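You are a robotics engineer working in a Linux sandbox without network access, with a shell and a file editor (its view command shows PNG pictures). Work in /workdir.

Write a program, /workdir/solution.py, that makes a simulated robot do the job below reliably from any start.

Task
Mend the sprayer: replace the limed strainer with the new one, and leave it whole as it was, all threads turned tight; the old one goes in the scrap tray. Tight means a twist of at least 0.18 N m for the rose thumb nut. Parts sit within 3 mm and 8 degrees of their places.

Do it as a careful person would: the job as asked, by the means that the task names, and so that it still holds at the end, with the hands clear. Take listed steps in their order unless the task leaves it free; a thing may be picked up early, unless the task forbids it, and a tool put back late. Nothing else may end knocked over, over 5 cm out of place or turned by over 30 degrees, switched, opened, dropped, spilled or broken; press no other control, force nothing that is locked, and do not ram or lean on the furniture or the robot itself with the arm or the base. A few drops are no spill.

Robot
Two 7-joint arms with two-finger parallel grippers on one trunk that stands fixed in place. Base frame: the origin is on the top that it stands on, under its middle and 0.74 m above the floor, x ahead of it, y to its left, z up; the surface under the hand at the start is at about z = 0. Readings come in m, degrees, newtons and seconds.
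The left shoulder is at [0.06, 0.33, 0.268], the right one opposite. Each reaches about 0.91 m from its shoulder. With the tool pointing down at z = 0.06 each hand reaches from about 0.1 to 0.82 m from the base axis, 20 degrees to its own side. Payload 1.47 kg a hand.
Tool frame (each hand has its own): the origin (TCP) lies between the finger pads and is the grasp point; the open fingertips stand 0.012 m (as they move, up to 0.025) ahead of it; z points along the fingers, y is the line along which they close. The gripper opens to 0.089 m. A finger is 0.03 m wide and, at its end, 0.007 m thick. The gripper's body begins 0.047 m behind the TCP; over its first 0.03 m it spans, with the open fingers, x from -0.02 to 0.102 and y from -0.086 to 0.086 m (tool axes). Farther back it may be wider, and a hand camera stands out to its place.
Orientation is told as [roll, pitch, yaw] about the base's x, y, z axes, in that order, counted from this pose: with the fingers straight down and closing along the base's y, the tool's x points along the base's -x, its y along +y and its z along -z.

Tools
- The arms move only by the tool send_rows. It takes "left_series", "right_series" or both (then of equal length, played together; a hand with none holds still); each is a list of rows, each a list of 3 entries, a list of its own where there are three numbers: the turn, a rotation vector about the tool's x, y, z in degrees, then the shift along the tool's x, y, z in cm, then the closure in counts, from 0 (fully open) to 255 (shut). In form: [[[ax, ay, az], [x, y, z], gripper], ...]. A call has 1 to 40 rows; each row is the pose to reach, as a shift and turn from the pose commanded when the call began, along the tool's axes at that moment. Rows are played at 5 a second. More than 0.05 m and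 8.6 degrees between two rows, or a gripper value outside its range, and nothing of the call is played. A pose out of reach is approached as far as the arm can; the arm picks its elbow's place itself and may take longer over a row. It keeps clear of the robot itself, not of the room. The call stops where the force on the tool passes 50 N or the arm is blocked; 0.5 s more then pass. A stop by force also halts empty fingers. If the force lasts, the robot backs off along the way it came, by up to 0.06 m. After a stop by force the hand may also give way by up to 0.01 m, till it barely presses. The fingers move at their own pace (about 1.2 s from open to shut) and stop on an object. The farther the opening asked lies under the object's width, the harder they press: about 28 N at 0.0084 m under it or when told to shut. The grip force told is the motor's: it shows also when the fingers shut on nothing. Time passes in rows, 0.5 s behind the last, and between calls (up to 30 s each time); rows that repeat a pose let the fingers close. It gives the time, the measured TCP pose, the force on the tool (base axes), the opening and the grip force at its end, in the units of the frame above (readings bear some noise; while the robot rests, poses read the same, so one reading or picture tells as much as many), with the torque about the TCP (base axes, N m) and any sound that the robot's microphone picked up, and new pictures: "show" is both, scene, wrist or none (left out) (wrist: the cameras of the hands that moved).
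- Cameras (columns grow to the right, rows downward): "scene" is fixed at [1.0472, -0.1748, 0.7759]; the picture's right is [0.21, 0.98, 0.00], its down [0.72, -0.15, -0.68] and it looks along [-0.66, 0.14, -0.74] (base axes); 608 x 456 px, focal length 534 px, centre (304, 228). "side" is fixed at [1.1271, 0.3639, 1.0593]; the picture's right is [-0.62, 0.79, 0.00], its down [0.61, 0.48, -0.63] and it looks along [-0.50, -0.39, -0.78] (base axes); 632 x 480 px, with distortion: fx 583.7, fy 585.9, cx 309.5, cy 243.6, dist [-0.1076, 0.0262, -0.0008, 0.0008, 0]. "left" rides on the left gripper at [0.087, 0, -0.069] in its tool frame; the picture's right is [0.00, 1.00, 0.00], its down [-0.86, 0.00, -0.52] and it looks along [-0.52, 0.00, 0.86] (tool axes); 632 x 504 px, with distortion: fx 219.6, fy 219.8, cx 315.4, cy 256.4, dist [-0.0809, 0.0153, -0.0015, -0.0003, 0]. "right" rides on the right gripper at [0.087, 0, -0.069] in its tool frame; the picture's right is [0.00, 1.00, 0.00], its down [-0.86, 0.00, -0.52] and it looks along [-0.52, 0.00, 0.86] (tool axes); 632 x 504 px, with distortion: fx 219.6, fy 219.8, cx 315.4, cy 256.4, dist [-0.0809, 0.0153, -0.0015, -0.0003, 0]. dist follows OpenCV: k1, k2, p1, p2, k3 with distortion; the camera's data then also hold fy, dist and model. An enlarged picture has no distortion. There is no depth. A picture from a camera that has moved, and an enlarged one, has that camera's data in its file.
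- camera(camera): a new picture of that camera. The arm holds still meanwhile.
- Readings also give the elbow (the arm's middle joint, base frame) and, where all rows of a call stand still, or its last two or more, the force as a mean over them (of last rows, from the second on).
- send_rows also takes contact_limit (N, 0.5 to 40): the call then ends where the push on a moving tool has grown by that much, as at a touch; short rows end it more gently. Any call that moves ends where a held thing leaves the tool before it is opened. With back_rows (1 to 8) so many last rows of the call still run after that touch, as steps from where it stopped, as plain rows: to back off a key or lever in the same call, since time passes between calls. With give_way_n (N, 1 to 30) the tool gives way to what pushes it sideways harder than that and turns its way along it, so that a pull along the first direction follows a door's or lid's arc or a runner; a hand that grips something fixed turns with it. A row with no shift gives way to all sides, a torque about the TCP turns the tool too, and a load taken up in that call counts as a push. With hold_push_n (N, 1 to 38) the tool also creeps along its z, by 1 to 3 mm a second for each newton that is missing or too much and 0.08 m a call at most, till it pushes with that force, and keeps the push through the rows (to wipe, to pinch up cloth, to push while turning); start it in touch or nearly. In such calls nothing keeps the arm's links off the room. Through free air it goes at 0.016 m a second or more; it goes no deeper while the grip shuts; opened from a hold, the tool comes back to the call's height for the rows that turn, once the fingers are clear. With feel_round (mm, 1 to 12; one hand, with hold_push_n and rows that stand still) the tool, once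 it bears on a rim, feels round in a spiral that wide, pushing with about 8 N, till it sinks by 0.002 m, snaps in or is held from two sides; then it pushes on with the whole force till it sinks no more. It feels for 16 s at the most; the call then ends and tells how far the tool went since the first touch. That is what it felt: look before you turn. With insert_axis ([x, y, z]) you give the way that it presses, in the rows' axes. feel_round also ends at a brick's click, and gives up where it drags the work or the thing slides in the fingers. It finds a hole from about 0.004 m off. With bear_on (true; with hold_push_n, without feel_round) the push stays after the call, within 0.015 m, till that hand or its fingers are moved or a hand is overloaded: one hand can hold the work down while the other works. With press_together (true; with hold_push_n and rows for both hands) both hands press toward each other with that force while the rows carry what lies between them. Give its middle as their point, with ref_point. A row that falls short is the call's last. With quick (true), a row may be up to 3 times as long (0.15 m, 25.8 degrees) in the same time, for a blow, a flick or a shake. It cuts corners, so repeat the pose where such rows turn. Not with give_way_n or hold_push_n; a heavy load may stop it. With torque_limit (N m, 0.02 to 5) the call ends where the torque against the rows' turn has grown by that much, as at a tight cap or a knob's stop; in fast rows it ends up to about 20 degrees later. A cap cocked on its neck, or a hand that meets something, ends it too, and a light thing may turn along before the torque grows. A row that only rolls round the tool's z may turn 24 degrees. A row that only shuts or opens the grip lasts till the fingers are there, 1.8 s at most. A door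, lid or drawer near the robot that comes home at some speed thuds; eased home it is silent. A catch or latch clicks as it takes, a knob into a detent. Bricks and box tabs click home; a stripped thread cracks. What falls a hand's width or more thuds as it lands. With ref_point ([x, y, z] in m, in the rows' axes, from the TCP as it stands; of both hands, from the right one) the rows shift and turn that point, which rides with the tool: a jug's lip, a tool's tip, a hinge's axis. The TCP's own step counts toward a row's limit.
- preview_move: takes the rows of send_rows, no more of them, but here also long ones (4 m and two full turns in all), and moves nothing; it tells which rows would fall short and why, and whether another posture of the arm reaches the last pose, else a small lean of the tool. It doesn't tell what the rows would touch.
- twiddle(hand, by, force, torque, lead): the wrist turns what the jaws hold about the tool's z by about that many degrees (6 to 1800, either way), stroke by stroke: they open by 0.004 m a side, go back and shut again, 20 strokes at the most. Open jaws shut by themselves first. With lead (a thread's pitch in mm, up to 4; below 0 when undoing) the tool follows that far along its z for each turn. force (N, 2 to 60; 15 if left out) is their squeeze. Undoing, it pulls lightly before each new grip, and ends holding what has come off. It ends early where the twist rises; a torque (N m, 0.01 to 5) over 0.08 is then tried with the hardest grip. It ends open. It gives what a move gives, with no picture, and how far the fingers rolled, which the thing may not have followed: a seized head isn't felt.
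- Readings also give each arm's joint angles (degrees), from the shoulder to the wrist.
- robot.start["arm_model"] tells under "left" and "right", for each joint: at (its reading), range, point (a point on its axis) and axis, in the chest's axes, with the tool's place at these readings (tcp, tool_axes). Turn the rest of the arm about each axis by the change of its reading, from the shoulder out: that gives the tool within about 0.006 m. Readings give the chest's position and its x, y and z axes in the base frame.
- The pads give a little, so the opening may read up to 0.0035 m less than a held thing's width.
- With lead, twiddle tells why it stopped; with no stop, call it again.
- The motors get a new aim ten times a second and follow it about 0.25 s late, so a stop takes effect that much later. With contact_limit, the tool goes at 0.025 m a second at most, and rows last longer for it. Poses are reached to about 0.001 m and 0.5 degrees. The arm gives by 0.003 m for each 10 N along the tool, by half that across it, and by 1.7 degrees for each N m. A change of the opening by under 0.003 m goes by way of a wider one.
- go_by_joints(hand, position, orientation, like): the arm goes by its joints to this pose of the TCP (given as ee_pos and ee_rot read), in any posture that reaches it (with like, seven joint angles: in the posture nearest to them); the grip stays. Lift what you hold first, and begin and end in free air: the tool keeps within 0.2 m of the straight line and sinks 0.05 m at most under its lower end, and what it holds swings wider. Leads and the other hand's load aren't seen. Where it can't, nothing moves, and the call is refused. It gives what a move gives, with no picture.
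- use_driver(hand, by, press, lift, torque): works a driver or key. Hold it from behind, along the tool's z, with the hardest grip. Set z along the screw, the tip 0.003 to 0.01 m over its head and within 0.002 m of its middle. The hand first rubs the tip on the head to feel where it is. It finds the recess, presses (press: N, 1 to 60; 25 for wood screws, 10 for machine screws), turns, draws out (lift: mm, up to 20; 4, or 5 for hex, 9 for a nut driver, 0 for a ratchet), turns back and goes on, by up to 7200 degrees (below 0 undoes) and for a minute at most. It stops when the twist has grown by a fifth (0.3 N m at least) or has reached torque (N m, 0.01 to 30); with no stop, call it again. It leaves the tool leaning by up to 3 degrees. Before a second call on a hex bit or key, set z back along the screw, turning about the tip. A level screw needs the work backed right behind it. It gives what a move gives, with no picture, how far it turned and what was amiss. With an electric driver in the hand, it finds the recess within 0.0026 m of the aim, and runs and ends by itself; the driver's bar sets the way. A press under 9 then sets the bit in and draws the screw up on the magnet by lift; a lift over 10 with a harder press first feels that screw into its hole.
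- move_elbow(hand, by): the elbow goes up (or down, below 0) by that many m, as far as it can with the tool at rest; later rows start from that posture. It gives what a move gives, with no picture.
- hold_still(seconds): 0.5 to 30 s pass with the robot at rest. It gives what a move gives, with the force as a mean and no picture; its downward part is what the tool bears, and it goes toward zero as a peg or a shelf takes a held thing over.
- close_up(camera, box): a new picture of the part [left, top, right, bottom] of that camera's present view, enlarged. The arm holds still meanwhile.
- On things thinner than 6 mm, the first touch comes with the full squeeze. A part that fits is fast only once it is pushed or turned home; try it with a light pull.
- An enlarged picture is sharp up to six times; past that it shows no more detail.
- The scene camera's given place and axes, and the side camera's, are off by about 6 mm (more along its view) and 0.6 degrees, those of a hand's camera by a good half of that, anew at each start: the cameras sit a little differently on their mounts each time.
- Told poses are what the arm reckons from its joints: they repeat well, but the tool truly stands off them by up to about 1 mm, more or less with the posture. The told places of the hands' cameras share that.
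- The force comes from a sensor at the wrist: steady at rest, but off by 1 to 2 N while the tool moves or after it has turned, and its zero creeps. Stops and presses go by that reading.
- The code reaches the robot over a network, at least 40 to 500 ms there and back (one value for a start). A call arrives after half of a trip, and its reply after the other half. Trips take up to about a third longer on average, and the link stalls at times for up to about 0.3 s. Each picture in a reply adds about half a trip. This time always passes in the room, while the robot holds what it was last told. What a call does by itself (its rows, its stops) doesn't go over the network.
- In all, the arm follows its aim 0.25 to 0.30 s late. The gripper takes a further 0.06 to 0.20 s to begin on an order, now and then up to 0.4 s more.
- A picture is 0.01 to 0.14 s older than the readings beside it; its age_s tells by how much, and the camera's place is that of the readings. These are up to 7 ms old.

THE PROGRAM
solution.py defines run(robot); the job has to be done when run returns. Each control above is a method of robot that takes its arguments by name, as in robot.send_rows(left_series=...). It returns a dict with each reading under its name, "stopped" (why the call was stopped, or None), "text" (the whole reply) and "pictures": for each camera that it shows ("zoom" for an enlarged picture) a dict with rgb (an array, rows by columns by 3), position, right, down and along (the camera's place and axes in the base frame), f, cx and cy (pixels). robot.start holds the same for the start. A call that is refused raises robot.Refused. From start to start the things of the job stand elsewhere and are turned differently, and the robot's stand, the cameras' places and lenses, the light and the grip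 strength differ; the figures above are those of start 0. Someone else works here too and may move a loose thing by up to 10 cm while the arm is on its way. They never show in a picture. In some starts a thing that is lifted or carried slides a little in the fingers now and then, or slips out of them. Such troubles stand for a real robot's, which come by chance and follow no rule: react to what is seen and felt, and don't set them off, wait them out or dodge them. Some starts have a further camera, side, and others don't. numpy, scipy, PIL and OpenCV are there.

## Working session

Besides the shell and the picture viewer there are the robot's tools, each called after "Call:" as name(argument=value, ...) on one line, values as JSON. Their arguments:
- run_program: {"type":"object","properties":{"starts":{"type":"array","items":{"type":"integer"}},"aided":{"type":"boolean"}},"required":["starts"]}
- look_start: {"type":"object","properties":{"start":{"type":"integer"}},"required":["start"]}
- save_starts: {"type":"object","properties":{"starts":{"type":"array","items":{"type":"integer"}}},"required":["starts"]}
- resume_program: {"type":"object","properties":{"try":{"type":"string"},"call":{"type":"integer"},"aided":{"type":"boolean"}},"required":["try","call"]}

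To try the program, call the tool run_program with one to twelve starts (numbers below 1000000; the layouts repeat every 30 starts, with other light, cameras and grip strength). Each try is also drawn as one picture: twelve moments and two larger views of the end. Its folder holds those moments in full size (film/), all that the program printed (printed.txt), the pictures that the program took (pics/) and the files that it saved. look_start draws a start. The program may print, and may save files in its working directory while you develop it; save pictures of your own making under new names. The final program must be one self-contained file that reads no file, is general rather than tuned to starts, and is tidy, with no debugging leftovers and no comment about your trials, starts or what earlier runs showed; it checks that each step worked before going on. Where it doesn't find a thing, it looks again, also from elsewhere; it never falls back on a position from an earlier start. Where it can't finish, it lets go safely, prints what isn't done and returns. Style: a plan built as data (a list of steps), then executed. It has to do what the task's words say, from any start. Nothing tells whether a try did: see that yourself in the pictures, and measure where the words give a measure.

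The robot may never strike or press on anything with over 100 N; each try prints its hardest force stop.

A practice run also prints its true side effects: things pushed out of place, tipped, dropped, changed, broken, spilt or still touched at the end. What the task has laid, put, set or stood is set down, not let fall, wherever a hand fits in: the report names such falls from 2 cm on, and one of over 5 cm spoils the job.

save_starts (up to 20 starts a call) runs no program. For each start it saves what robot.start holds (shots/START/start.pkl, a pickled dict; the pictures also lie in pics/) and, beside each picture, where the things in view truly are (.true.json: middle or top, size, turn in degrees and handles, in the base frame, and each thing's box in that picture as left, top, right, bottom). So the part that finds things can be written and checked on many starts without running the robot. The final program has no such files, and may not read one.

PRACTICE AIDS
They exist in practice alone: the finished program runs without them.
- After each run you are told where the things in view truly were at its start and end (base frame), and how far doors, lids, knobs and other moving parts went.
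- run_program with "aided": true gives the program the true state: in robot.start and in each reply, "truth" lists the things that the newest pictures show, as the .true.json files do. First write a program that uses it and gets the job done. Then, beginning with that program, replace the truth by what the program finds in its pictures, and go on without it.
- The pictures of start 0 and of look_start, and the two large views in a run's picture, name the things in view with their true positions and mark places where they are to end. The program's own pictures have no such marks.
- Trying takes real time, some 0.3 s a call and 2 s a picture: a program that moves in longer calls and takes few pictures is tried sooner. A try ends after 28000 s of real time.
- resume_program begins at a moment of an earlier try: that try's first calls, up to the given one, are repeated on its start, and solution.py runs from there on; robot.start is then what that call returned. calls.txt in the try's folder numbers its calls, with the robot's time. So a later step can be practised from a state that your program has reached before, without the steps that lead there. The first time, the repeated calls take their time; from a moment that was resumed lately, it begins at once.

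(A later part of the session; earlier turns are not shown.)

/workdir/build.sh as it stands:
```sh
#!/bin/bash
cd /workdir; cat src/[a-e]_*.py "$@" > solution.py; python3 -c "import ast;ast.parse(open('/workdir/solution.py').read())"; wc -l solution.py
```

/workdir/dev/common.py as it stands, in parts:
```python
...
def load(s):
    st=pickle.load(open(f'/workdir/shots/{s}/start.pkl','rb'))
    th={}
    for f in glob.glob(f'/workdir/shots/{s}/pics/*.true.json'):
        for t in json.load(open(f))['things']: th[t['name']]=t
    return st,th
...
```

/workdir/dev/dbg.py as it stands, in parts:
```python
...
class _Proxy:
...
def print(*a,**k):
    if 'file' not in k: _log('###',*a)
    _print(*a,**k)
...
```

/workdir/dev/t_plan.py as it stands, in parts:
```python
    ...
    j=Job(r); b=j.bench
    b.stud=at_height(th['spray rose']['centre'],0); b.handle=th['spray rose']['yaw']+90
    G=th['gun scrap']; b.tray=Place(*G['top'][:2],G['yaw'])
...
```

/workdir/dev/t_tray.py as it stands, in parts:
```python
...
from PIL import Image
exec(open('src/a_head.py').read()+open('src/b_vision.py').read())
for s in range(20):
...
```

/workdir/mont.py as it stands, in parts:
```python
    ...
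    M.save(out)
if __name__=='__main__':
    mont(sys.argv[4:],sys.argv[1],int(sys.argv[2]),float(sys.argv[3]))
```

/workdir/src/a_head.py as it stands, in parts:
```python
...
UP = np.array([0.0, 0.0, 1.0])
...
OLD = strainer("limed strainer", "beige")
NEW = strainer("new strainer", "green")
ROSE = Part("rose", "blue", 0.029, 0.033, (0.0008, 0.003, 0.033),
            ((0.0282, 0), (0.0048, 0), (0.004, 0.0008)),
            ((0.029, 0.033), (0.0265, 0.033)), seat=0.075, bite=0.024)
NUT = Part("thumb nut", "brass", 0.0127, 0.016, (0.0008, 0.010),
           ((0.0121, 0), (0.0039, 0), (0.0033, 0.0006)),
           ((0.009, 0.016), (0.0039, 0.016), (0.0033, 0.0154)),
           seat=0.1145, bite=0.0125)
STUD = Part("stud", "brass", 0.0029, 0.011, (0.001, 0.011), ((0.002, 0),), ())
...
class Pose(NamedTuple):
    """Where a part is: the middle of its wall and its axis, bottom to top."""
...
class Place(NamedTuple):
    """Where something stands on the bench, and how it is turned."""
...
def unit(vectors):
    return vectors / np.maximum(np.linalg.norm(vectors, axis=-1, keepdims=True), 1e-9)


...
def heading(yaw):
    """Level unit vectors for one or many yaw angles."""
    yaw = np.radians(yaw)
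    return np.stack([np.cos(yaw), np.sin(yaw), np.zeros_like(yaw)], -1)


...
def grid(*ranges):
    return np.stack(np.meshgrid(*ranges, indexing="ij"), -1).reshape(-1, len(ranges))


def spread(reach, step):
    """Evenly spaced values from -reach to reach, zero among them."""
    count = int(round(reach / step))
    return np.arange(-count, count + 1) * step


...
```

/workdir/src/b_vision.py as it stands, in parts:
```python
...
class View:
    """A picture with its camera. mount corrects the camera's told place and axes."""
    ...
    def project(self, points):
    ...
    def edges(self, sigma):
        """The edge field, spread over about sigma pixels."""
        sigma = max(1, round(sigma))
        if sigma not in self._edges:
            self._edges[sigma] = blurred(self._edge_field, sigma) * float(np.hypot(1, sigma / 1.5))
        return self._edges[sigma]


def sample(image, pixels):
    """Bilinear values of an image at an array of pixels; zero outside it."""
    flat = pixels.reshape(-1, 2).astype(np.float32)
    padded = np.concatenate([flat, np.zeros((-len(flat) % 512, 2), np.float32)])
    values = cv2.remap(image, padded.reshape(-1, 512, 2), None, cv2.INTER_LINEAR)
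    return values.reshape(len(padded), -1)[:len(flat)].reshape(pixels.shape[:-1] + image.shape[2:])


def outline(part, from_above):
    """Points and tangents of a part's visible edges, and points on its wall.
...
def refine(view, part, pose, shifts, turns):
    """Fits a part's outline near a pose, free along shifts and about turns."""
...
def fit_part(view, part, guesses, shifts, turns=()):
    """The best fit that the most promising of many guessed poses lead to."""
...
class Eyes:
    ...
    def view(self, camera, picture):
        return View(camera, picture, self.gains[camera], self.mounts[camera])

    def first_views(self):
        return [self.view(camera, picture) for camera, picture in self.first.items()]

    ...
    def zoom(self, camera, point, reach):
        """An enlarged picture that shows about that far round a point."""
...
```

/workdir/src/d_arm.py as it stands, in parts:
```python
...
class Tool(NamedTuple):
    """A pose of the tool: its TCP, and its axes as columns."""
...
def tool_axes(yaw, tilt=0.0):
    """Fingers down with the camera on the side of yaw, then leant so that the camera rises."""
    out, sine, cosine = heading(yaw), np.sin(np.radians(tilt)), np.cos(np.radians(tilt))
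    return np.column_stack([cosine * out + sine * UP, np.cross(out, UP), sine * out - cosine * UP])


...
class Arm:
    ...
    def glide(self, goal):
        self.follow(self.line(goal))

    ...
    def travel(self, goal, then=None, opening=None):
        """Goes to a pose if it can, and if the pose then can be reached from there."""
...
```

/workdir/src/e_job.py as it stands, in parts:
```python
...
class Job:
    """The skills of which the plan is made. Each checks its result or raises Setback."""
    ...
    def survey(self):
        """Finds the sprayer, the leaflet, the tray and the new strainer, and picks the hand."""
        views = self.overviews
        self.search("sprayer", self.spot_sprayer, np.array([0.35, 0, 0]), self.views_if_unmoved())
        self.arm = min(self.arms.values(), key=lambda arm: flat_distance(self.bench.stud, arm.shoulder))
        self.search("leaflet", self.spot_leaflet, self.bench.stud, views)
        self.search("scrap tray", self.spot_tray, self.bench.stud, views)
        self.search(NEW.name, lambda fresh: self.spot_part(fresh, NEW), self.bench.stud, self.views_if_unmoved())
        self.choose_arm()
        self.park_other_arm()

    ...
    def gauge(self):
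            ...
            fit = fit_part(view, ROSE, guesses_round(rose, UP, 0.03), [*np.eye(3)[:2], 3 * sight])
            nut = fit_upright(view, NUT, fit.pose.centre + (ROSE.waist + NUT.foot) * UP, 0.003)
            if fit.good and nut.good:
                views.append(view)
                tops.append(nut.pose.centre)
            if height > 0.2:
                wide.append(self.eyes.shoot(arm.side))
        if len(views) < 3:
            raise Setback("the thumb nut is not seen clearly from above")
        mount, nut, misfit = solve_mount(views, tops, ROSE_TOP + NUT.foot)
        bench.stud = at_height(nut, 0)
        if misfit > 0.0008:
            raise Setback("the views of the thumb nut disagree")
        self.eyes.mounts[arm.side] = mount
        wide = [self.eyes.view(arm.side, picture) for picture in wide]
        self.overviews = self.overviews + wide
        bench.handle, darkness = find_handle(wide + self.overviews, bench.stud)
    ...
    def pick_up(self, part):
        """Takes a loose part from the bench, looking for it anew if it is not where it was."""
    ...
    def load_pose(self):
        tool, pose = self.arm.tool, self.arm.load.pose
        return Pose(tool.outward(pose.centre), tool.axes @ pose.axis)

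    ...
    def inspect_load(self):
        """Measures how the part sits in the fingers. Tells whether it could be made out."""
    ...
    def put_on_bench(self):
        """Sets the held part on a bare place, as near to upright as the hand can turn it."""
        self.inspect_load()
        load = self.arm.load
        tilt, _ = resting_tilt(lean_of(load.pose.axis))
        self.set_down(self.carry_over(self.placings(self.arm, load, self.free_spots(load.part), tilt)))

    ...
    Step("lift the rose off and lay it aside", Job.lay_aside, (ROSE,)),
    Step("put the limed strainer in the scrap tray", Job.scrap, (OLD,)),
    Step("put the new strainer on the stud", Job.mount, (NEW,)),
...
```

View /workdir/runs/008_start6/film.png

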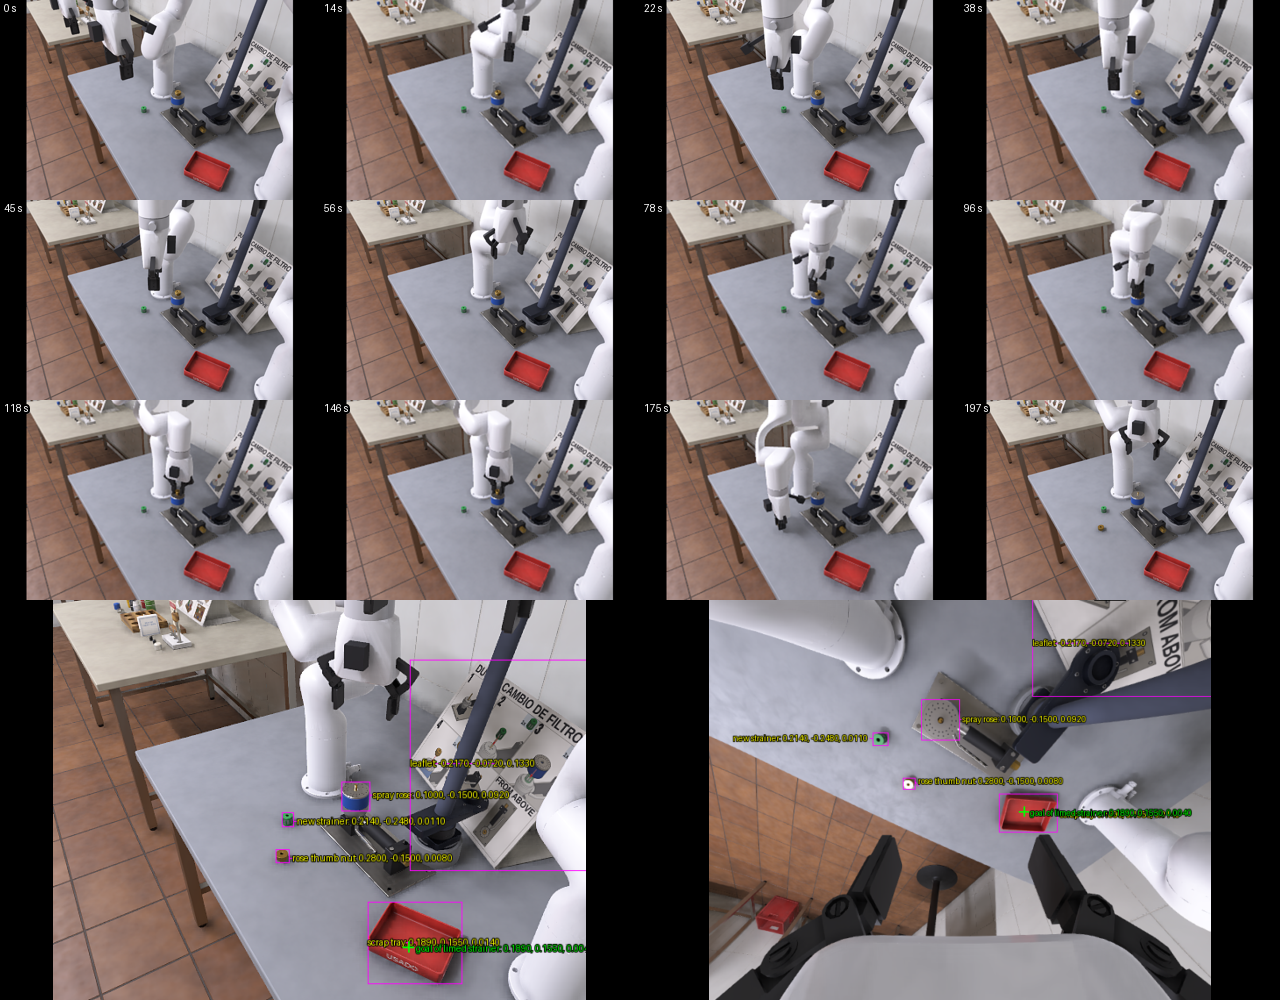

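```bash
cd /workdir; cat > dev/cases.py <<'E'
import sys,pickle,glob
exec(''.join(open(f'/workdir/src/{n}.py').read() for n in ('a_head','b_vision','c_bench','d_arm','e_job')))
np.set_printoptions(precision=4,suppress=True,linewidth=200)
PARTS={p.name:p for p in (OLD,NEW,ROSE,NUT,STUD)}
TN={'limed strainer':'limed strainer','new strainer':'new strainer','rose':'spray rose','thumb nut':'rose thumb nut'}
def cases(run):
    with open(f'/workdir/runs/{run}/cases.pkl','rb') as f:
        while True:
            try: yield pickle.load(f)
            except EOFError: return
def thaw(v):
    if isinstance(v,tuple) and v and isinstance(v[0],str):
        if v[0]=='view': return View(v[1],dict(v[2],rgb=cv2.imdecode(v[2]['rgb'],1)),v[3],v[4])
        if v[0]=='part': return PARTS[v[1]]
        if v[0]=='pose': return Pose(*v[1:])
    return v
def draw(view,part=None,pose=None,label=''):
    im=np.ascontiguousarray(np.clip(view.image*255,0,255).astype(np.uint8))
    if pose is not None:
        sight=view.origin-pose.centre; rise=sight@pose.axis; near=unit(sight-rise*pose.axis)
        F=np.stack([near,np.cross(pose.axis,near),pose.axis])
        for p in view.project(pose.centre+outline(part,rise>0)[0]@F): cv2.circle(im,tuple(int(round(v)) for v in p),2,(255,0,255),-1)
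    cv2.putText(im,label,(5,22),0,0.75,(255,255,0),2)
    return im
def sheet(ims,cols=4,w=380,out='/workdir/pics/m.png'):
    h=int(w*0.8); rows=-(-len(ims)//cols); S=np.zeros((rows*h,cols*w,3),np.uint8)
    for k,im in enumerate(ims):
        s=min(w/im.shape[1],h/im.shape[0]); r=cv2.resize(im,(int(im.shape[1]*s),int(im.shape[0]*s)),interpolation=cv2.INTER_AREA)
        S[k//cols*h:k//cols*h+r.shape[0],k%cols*w:k%cols*w+r.shape[1]]=r
    cv2.imwrite(out,S[...,::-1])
if __name__=='__main__':
    ims=[]
    for spec in sys.argv[1:]:
        run,ns=spec.split(':'); ns=[int(n) for n in ns.split(',')]
        for c in cases(run):
            if c['n'] in ns:
                a=[thaw(v) for v in c['args']]
                try: fit=globals()[c['f']](*a)
                except Exception as e: print('ERR',e); ims.append(draw(a[0],label=str(c['n']))); continue
                print(run,c['n'],c['f'],a[1].name,fit,c['truth'].get(TN.get(a[1].name)))
                ims.append(draw(a[0],a[1],fit.pose,f"{c['n']} e{fit.edge:.2f} c{fit.colour:.2f}"))
    sheet(ims)
E
python3 dev/cases.py 008_start16:173,177,187,197,203,209 008_start6:127 008_start3:96
```

```text
008_start16 173 fit_resting thumb nut Fit(pose=Pose(centre=array([ 0.409 , -0.0972,  0.0127]), axis=array([ 0.8415, -0.5403,  0.    ])), edge=0.46724285307236896, colour=0.9912807941436768) ([0.397, -0.082, 0.013], 90, -123.0)
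008_start16 177 fit_resting thumb nut Fit(pose=Pose(centre=array([ 0.3993, -0.0837,  0.0127]), axis=array([ 0.8387, -0.5446,  0.    ])), edge=0.46312141115647104, colour=0.9990682601928711) ([0.397, -0.082, 0.013], 90, -123.0)
008_start16 187 fit_held thumb nut Fit(pose=Pose(centre=array([ 0.3999, -0.083 ,  0.0425]), axis=array([ 0.8368, -0.5476,  0.0035])), edge=0.416428591083339, colour=0.7049153447151184) ([0.397, -0.081, 0.042], 90, -123.0)
008_start16 197 fit_resting thumb nut Fit(pose=Pose(centre=array([ 0.3765, -0.0935,  0.0127]), axis=array([ 0.8734, -0.487 ,  0.    ])), edge=0.40524349964416717, colour=0.8556965589523315) ([0.375, -0.093, 0.013], 90, -121.0)
008_start16 203 fit_held thumb nut Fit(pose=Pose(centre=array([ 0.3758, -0.0936,  0.0423]), axis=array([ 0.8716, -0.4901, -0.    ])), edge=0.44333223177223374, colour=0.46391937136650085) ([0.374, -0.093, 0.042], 90, -120.0)
008_start16 209 fit_held thumb nut Fit(pose=Pose(centre=array([ 0.3804, -0.0696,  0.0457]), axis=array([0.0007, 0.0074, 1.    ])), edge=0.480507426860752, colour=0.4954312741756439) ([0.38, -0.069, 0.045], 1, -80.0)
008_start6 127 fit_upright rose Fit(pose=Pose(centre=array([ 0.1002, -0.1499,  0.0915]), axis=array([0., 0., 1.])), edge=0.3616863249589218, colour=0.0) ([0.1, -0.15, 0.092], 0, 0.0)
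008_start3 96 fit_held rose Fit(pose=Pose(centre=array([0.5988, 0.0487, 0.1458]), axis=array([-0.001 ,  0.0033,  1.    ])), edge=0.4802333527813314, colour=0.80112624168396) ([0.599, 0.049, 0.146], 0, 93.0)
```

View /workdir/pics/m.png

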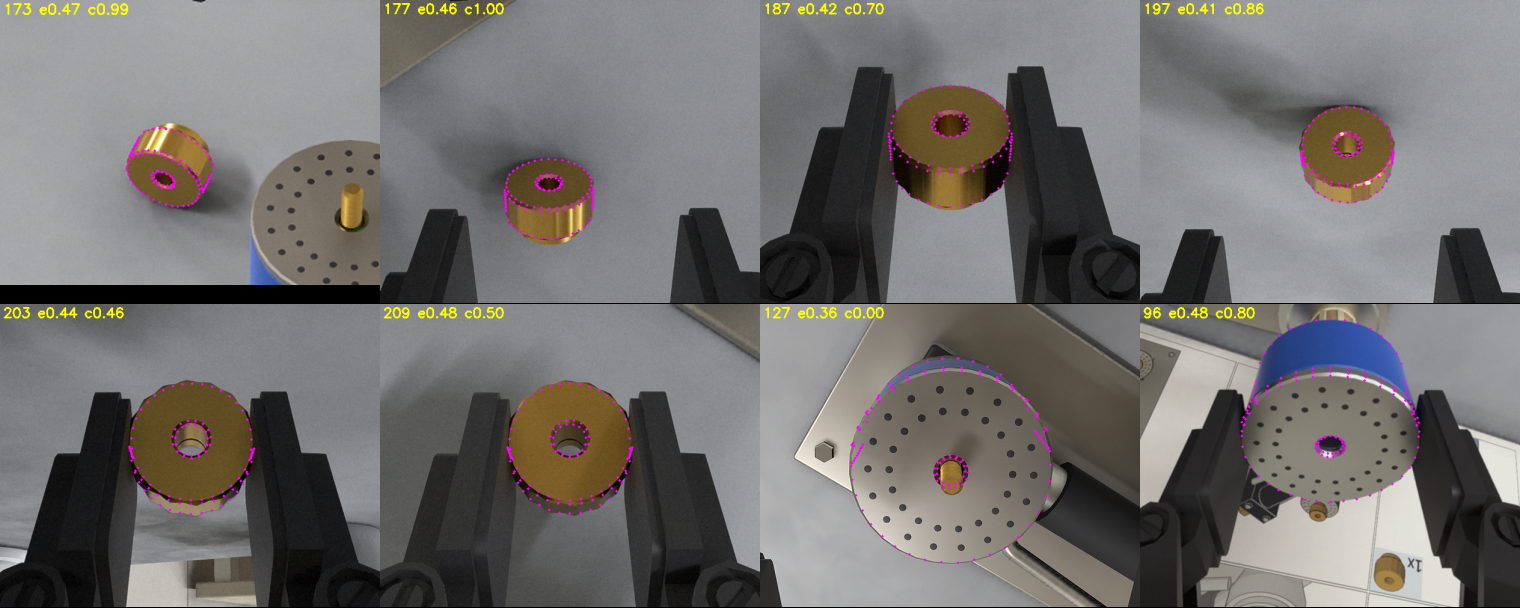

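```bash
cd /workdir; cat > dev/resume.py <<'E'


def _make_job(robot,S):
    pics={}
    for c in S['gains']: pics[c]=robot.camera(camera=c)['pictures'][c]
    robot.start=dict(robot.hold_still(seconds=0.5),pictures=pics)
    job=Job(robot); b=job.bench; P={p.name:p for p in (OLD,NEW,ROSE,NUT)}
    job.arm=job.arms[S['side']]; robot.h=S['side']
    b.stud=np.array(S['stud']); b.handle=S['handle']; b.leaflet=Place(*S['leaflet']); b.tray=Place(*S['tray'])
    b.on_stud=[P[n] for n in S['on']]; b.loose={P[n]:Pose(*np.array(v)) for n,v in S['loose'].items()}
    job.eyes.mounts[S['side']]=np.array(S['mount']); job.rolls=tuple(S['rolls']); job.arm.opening=S['opening']
    job.eyes.gains={k:np.array(v,np.float32) for k,v in S['gains'].items()}; job.overviews=job.eyes.first_views()
    return job
E
cat > dev/e5.py <<E

_STATE=$(sed -n 5p runs/007_start0/state.txt)
def run(robot):
    robot=_Proxy(robot); job=_make_job(robot,_STATE); arm=job.arm
    for part in (NUT,ROSE,NEW):
        job.pick_up(part)
        up=Tool(np.array([0.52,-0.2,0.4]),tool_axes(0.0))
        print(arm.travel(up))
        try: arm.glide(Tool(np.array([0.68,-0.2,0.5]),tool_axes(0.0,90)))
        except Setback as e: print(e)
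        job.inspect_load()
        for cam in ('scene','side'):
            v=job.eyes.zoom(cam,job.load_pose().centre,part.radius+0.025)
            refine(v,part,job.load_pose(),np.eye(3),())
        arm.glide(up)
        job.put_on_bench()
E
./build.sh dev/dbg.py dev/resume.py dev/e5.py
```

```text
1759 solution.py
```

Call:
resume_program(try="runs/007_start0", call=122, aided=true)

```text
start 0: the program ran to its end; ended at 329 s after 77 calls; force stops 0; side effects: none; picture: runs/009_start0/film.png
truly, at the start (base frame, m): new strainer middle [0.265, 0.057, 0.011], turned 170.0 degrees; spray rose middle [0.4, -0.05, 0.092], turned -90.0 degrees; rose thumb nut middle [0.4, -0.05, 0.116], turned -90.0 degrees; gun scrap top [0.675, -0.04, 0.004], turned -4.0 degrees; leaflet middle [0.544, 0.205, 0.133], turned 13.0 degrees; scrap tray middle [0.675, -0.04, 0.014], turned -4.0 degrees
truly, at the end (base frame, m): new strainer middle [0.481, -0.19, 0.011], turned 73.0 degrees; spray rose middle [0.321, -0.19, 0.017], turned -123.0 degrees; rose thumb nut middle [0.28, -0.051, 0.008], turned -87.0 degrees; limed strainer middle [0.675, -0.035, 0.015], turned 144.0 degrees; gun scrap top [0.675, -0.04, 0.004], turned -4.0 degrees; scrap tray middle [0.675, -0.04, 0.014], turned -4.0 degrees; leaflet middle [0.544, 0.205, 0.133], turned 13.0 degrees
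True
True
True
```

```bash
cd /workdir; python3 - <<'E'
import sys; sys.argv=['x']
__name__='m'
exec(open('dev/cases.py').read())
ims=[]
for c in cases('009_start0'):
    if c['f']=='refine':
        a=[thaw(v) for v in c['args']]; print(c['n'],a[0].camera,a[1].name)
        ims.append(draw(a[0],label=str(c['n'])))
sheet(ims,3,500)
E
```

```text
19 scene thumb nut
20 side thumb nut
43 scene rose
44 side rose
67 scene new strainer
68 side new strainer
```

View /workdir/pics/m.png

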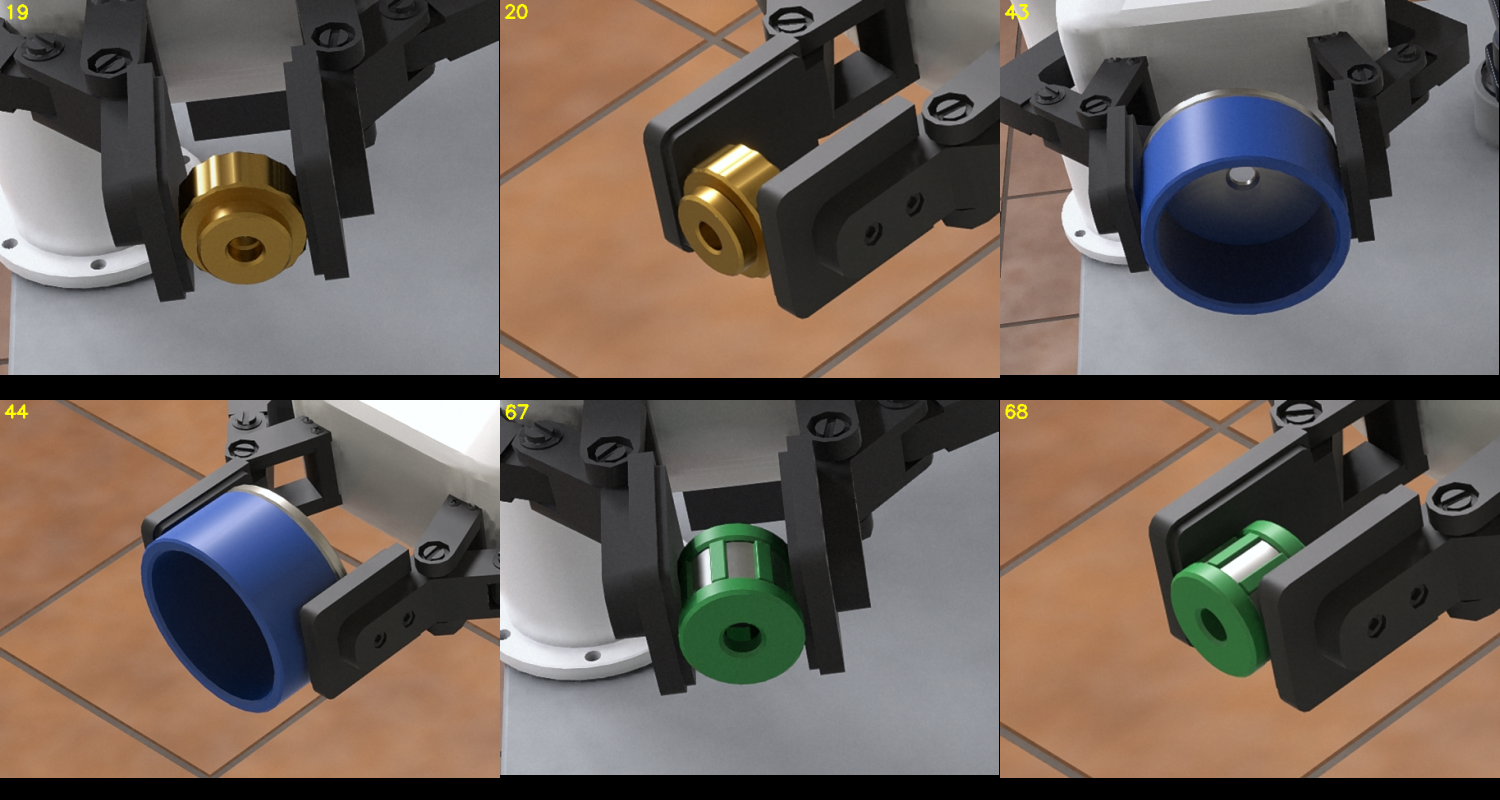

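```bash
cd /workdir; cat > dev/m2.py <<'E'
import sys; sys.argv=['x']
__name__='m'
exec(open('dev/cases.py').read())
def ring_score(view,part,pose,r,depth,angs):
    sight=view.origin-pose.centre; near=unit(sight-(sight@pose.axis)*pose.axis); F=np.stack([near,np.cross(pose.axis,near),pose.axis])
    out=heading(angs); P=pose.centre+(r*out+(part.waist-depth)*UP)@F; T=np.cross(UP,out)@F
    px=view.project(P); u,v=unit(view.project(P+1e-4*T)-px).T; f=sample(view.edges(1),px)
    return np.tanh(f[:,0]*(v*v-u*u)-f[:,1]*2*u*v).mean()
def peaks(xs,v): return [(round(xs[i]*1000,1),round(float(v[i]),2)) for i in range(1,len(v)-1) if v[i]>v[i-1] and v[i]>=v[i+1] and v[i]>0.12]
ims=[]
for c in cases('009_start0'):
    if c['f']=='refine':
        view,part,pose,*_=[thaw(v) for v in c['args']]
        s=unit(pose.centre-view.origin); a=unit(np.cross(s,UP)); b=np.cross(s,a)
        g=grid(spread(0.02,0.0015),spread(0.02,0.0015))@[a,b]+pose.centre
        fit=fit_part(view,part,np.hstack([g,np.broadcast_to(pose.axis,g.shape)]),[a,b])
        pose=fit.pose
        rs=np.arange(0.002,part.radius+0.002,0.0001); ds=np.arange(-0.002,part.height+0.002,0.0001)
        print(c['n'],part.name,round(fit.edge,2),'r',peaks(rs,[ring_score(view,part,pose,r,part.height,np.arange(0,360,5)) for r in rs]))
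        print('   d',peaks(ds,[ring_score(view,part,pose,part.radius,d,np.arange(-50,51,5)) for d in ds]))
        if part is NUT: print('   boss d',peaks(ds,[ring_score(view,part,pose,0.0098,d,np.arange(-50,51,5)) for d in ds]))
        ims.append(draw(view,part,pose))
    if c['f']=='fit_held' or c['f']=='fit_resting':
        a=[thaw(v) for v in c['args']]; view,part=a[:2]; pose=globals()[c['f']](*a).pose
        rs=np.arange(0.002,part.radius+0.002,0.0001); ds=np.arange(-0.002,part.height+0.002,0.0001)
        print('TOP',c['n'],part.name,'r',peaks(rs,[ring_score(view,part,pose,r,0,np.arange(0,360,5)) for r in rs]))
        print('   d',peaks(ds,[ring_score(view,part,pose,part.radius,d,np.arange(-50,51,5)) for d in ds]))
sheet(ims,3,500)
E
python3 dev/m2.py | sed 's/np.float64//g'
```

```text
TOP 9 thumb nut r [((3.7), 0.61), ((12.2), 0.59)]
   d [((-1.1), 0.62), ((0.9), 0.36), ((10.1), 0.62), ((14.0), 0.2), ((16.8), 0.28)]
TOP 18 thumb nut r [((2.6), 0.26), ((3.9), 0.51), ((12.1), 0.55)]
   d [((-0.8), 0.47), ((0.7), 0.17), ((10.4), 0.43)]
19 thumb nut 0.31 r [((3.0), 0.21), ((3.8), 0.28), ((8.7), 0.37), ((9.8), 0.23)]
   d [((0.6), 0.46), ((10.2), 0.26), ((11.8), 0.45), ((16.0), 0.12), ((17.6), 0.18)]
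   boss d [((6.1), 0.15), ((7.8), 0.45), ((12.2), 0.31), ((13.9), 0.2), ((15.9), 0.47), ((17.7), 0.25)]
20 thumb nut 0.29 r [((4.0), 0.35), ((8.6), 0.5), ((10.2), 0.13)]
   d [((0.3), 0.17), ((10.3), 0.21), ((11.4), 0.54), ((13.5), 0.31), ((17.2), 0.19)]
   boss d [((-1.5), 0.12), ((8.7), 0.21), ((9.7), 0.6), ((11.7), 0.52), ((15.5), 0.47), ((16.8), 0.47)]
TOP 23 thumb nut r [((2.5), 0.15), ((3.8), 0.4), ((12.1), 0.56)]
   d [((-0.7), 0.49), ((0.6), 0.35), ((10.3), 0.4)]
TOP 33 rose r [((2.7), 0.22), ((4.8), 0.57), ((28.1), 0.44), ((29.2), 0.2), ((30.4), 0.15)]
   d [((-1.9), 0.27), ((0.8), 0.52), ((3.4), 0.68), ((20.4), 0.13), ((24.6), 0.13), ((32.1), 0.67)]
TOP 42 rose r [((2.1), 0.12), ((4.9), 0.42), ((28.2), 0.53), ((29.4), 0.17)]
   d [((-1.1), 0.54), ((0.6), 0.37), ((3.3), 0.67), ((32.6), 0.66)]
43 rose 0.38 r [((2.5), 0.17), ((24.9), 0.56), ((29.0), 0.55)]
   d [((1.1), 0.48), ((5.3), 0.64), ((32.9), 0.55), ((34.6), 0.28)]
44 rose 0.31 r [((24.6), 0.6), ((29.0), 0.56)]
   d [((1.2), 0.32), ((5.2), 0.38), ((32.9), 0.52)]
TOP 47 rose r [((2.2), 0.16), ((4.9), 0.28), ((28.2), 0.48), ((29.4), 0.2)]
   d [((-1.2), 0.45), ((0.6), 0.44), ((3.3), 0.67), ((4.6), 0.15), ((32.6), 0.65)]
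TOP 57 new strainer r [((3.2), 0.27), ((4.4), 0.59), ((11.3), 0.59), ((12.4), 0.22)]
   d [((-1.2), 0.59), ((0.8), 0.52), ((4.2), 0.34), ((14.7), 0.26), ((15.9), 0.27), ((17.8), 0.49), ((21.3), 0.68)]
TOP 66 new strainer r [((2.8), 0.16), ((4.6), 0.33), ((11.3), 0.46), ((12.6), 0.14)]
   d [((-0.9), 0.46), ((0.7), 0.31), ((4.4), 0.39), ((16.0), 0.28), ((18.4), 0.4), ((22.1), 0.67)]
67 new strainer 0.28 r [((3.3), 0.31), ((4.5), 0.43), ((11.5), 0.39), ((12.5), 0.25)]
   d [((0.6), 0.5), ((4.4), 0.3), ((6.5), 0.26), ((17.5), 0.41), ((21.0), 0.47), ((22.7), 0.34)]
68 new strainer 0.26 r [((2.2), 0.21), ((4.5), 0.45), ((11.4), 0.43), ((13.5), 0.17)]
   d [((0.3), 0.19), ((4.2), 0.17), ((17.4), 0.43), ((21.1), 0.51), ((22.3), 0.21)]
TOP 71 new strainer r [((2.9), 0.15), ((4.6), 0.38), ((11.3), 0.46)]
   d [((-0.9), 0.53), ((0.6), 0.26), ((4.3), 0.41), ((16.0), 0.33), ((17.0), 0.15), ((18.3), 0.51), ((22.0), 0.66)]
```

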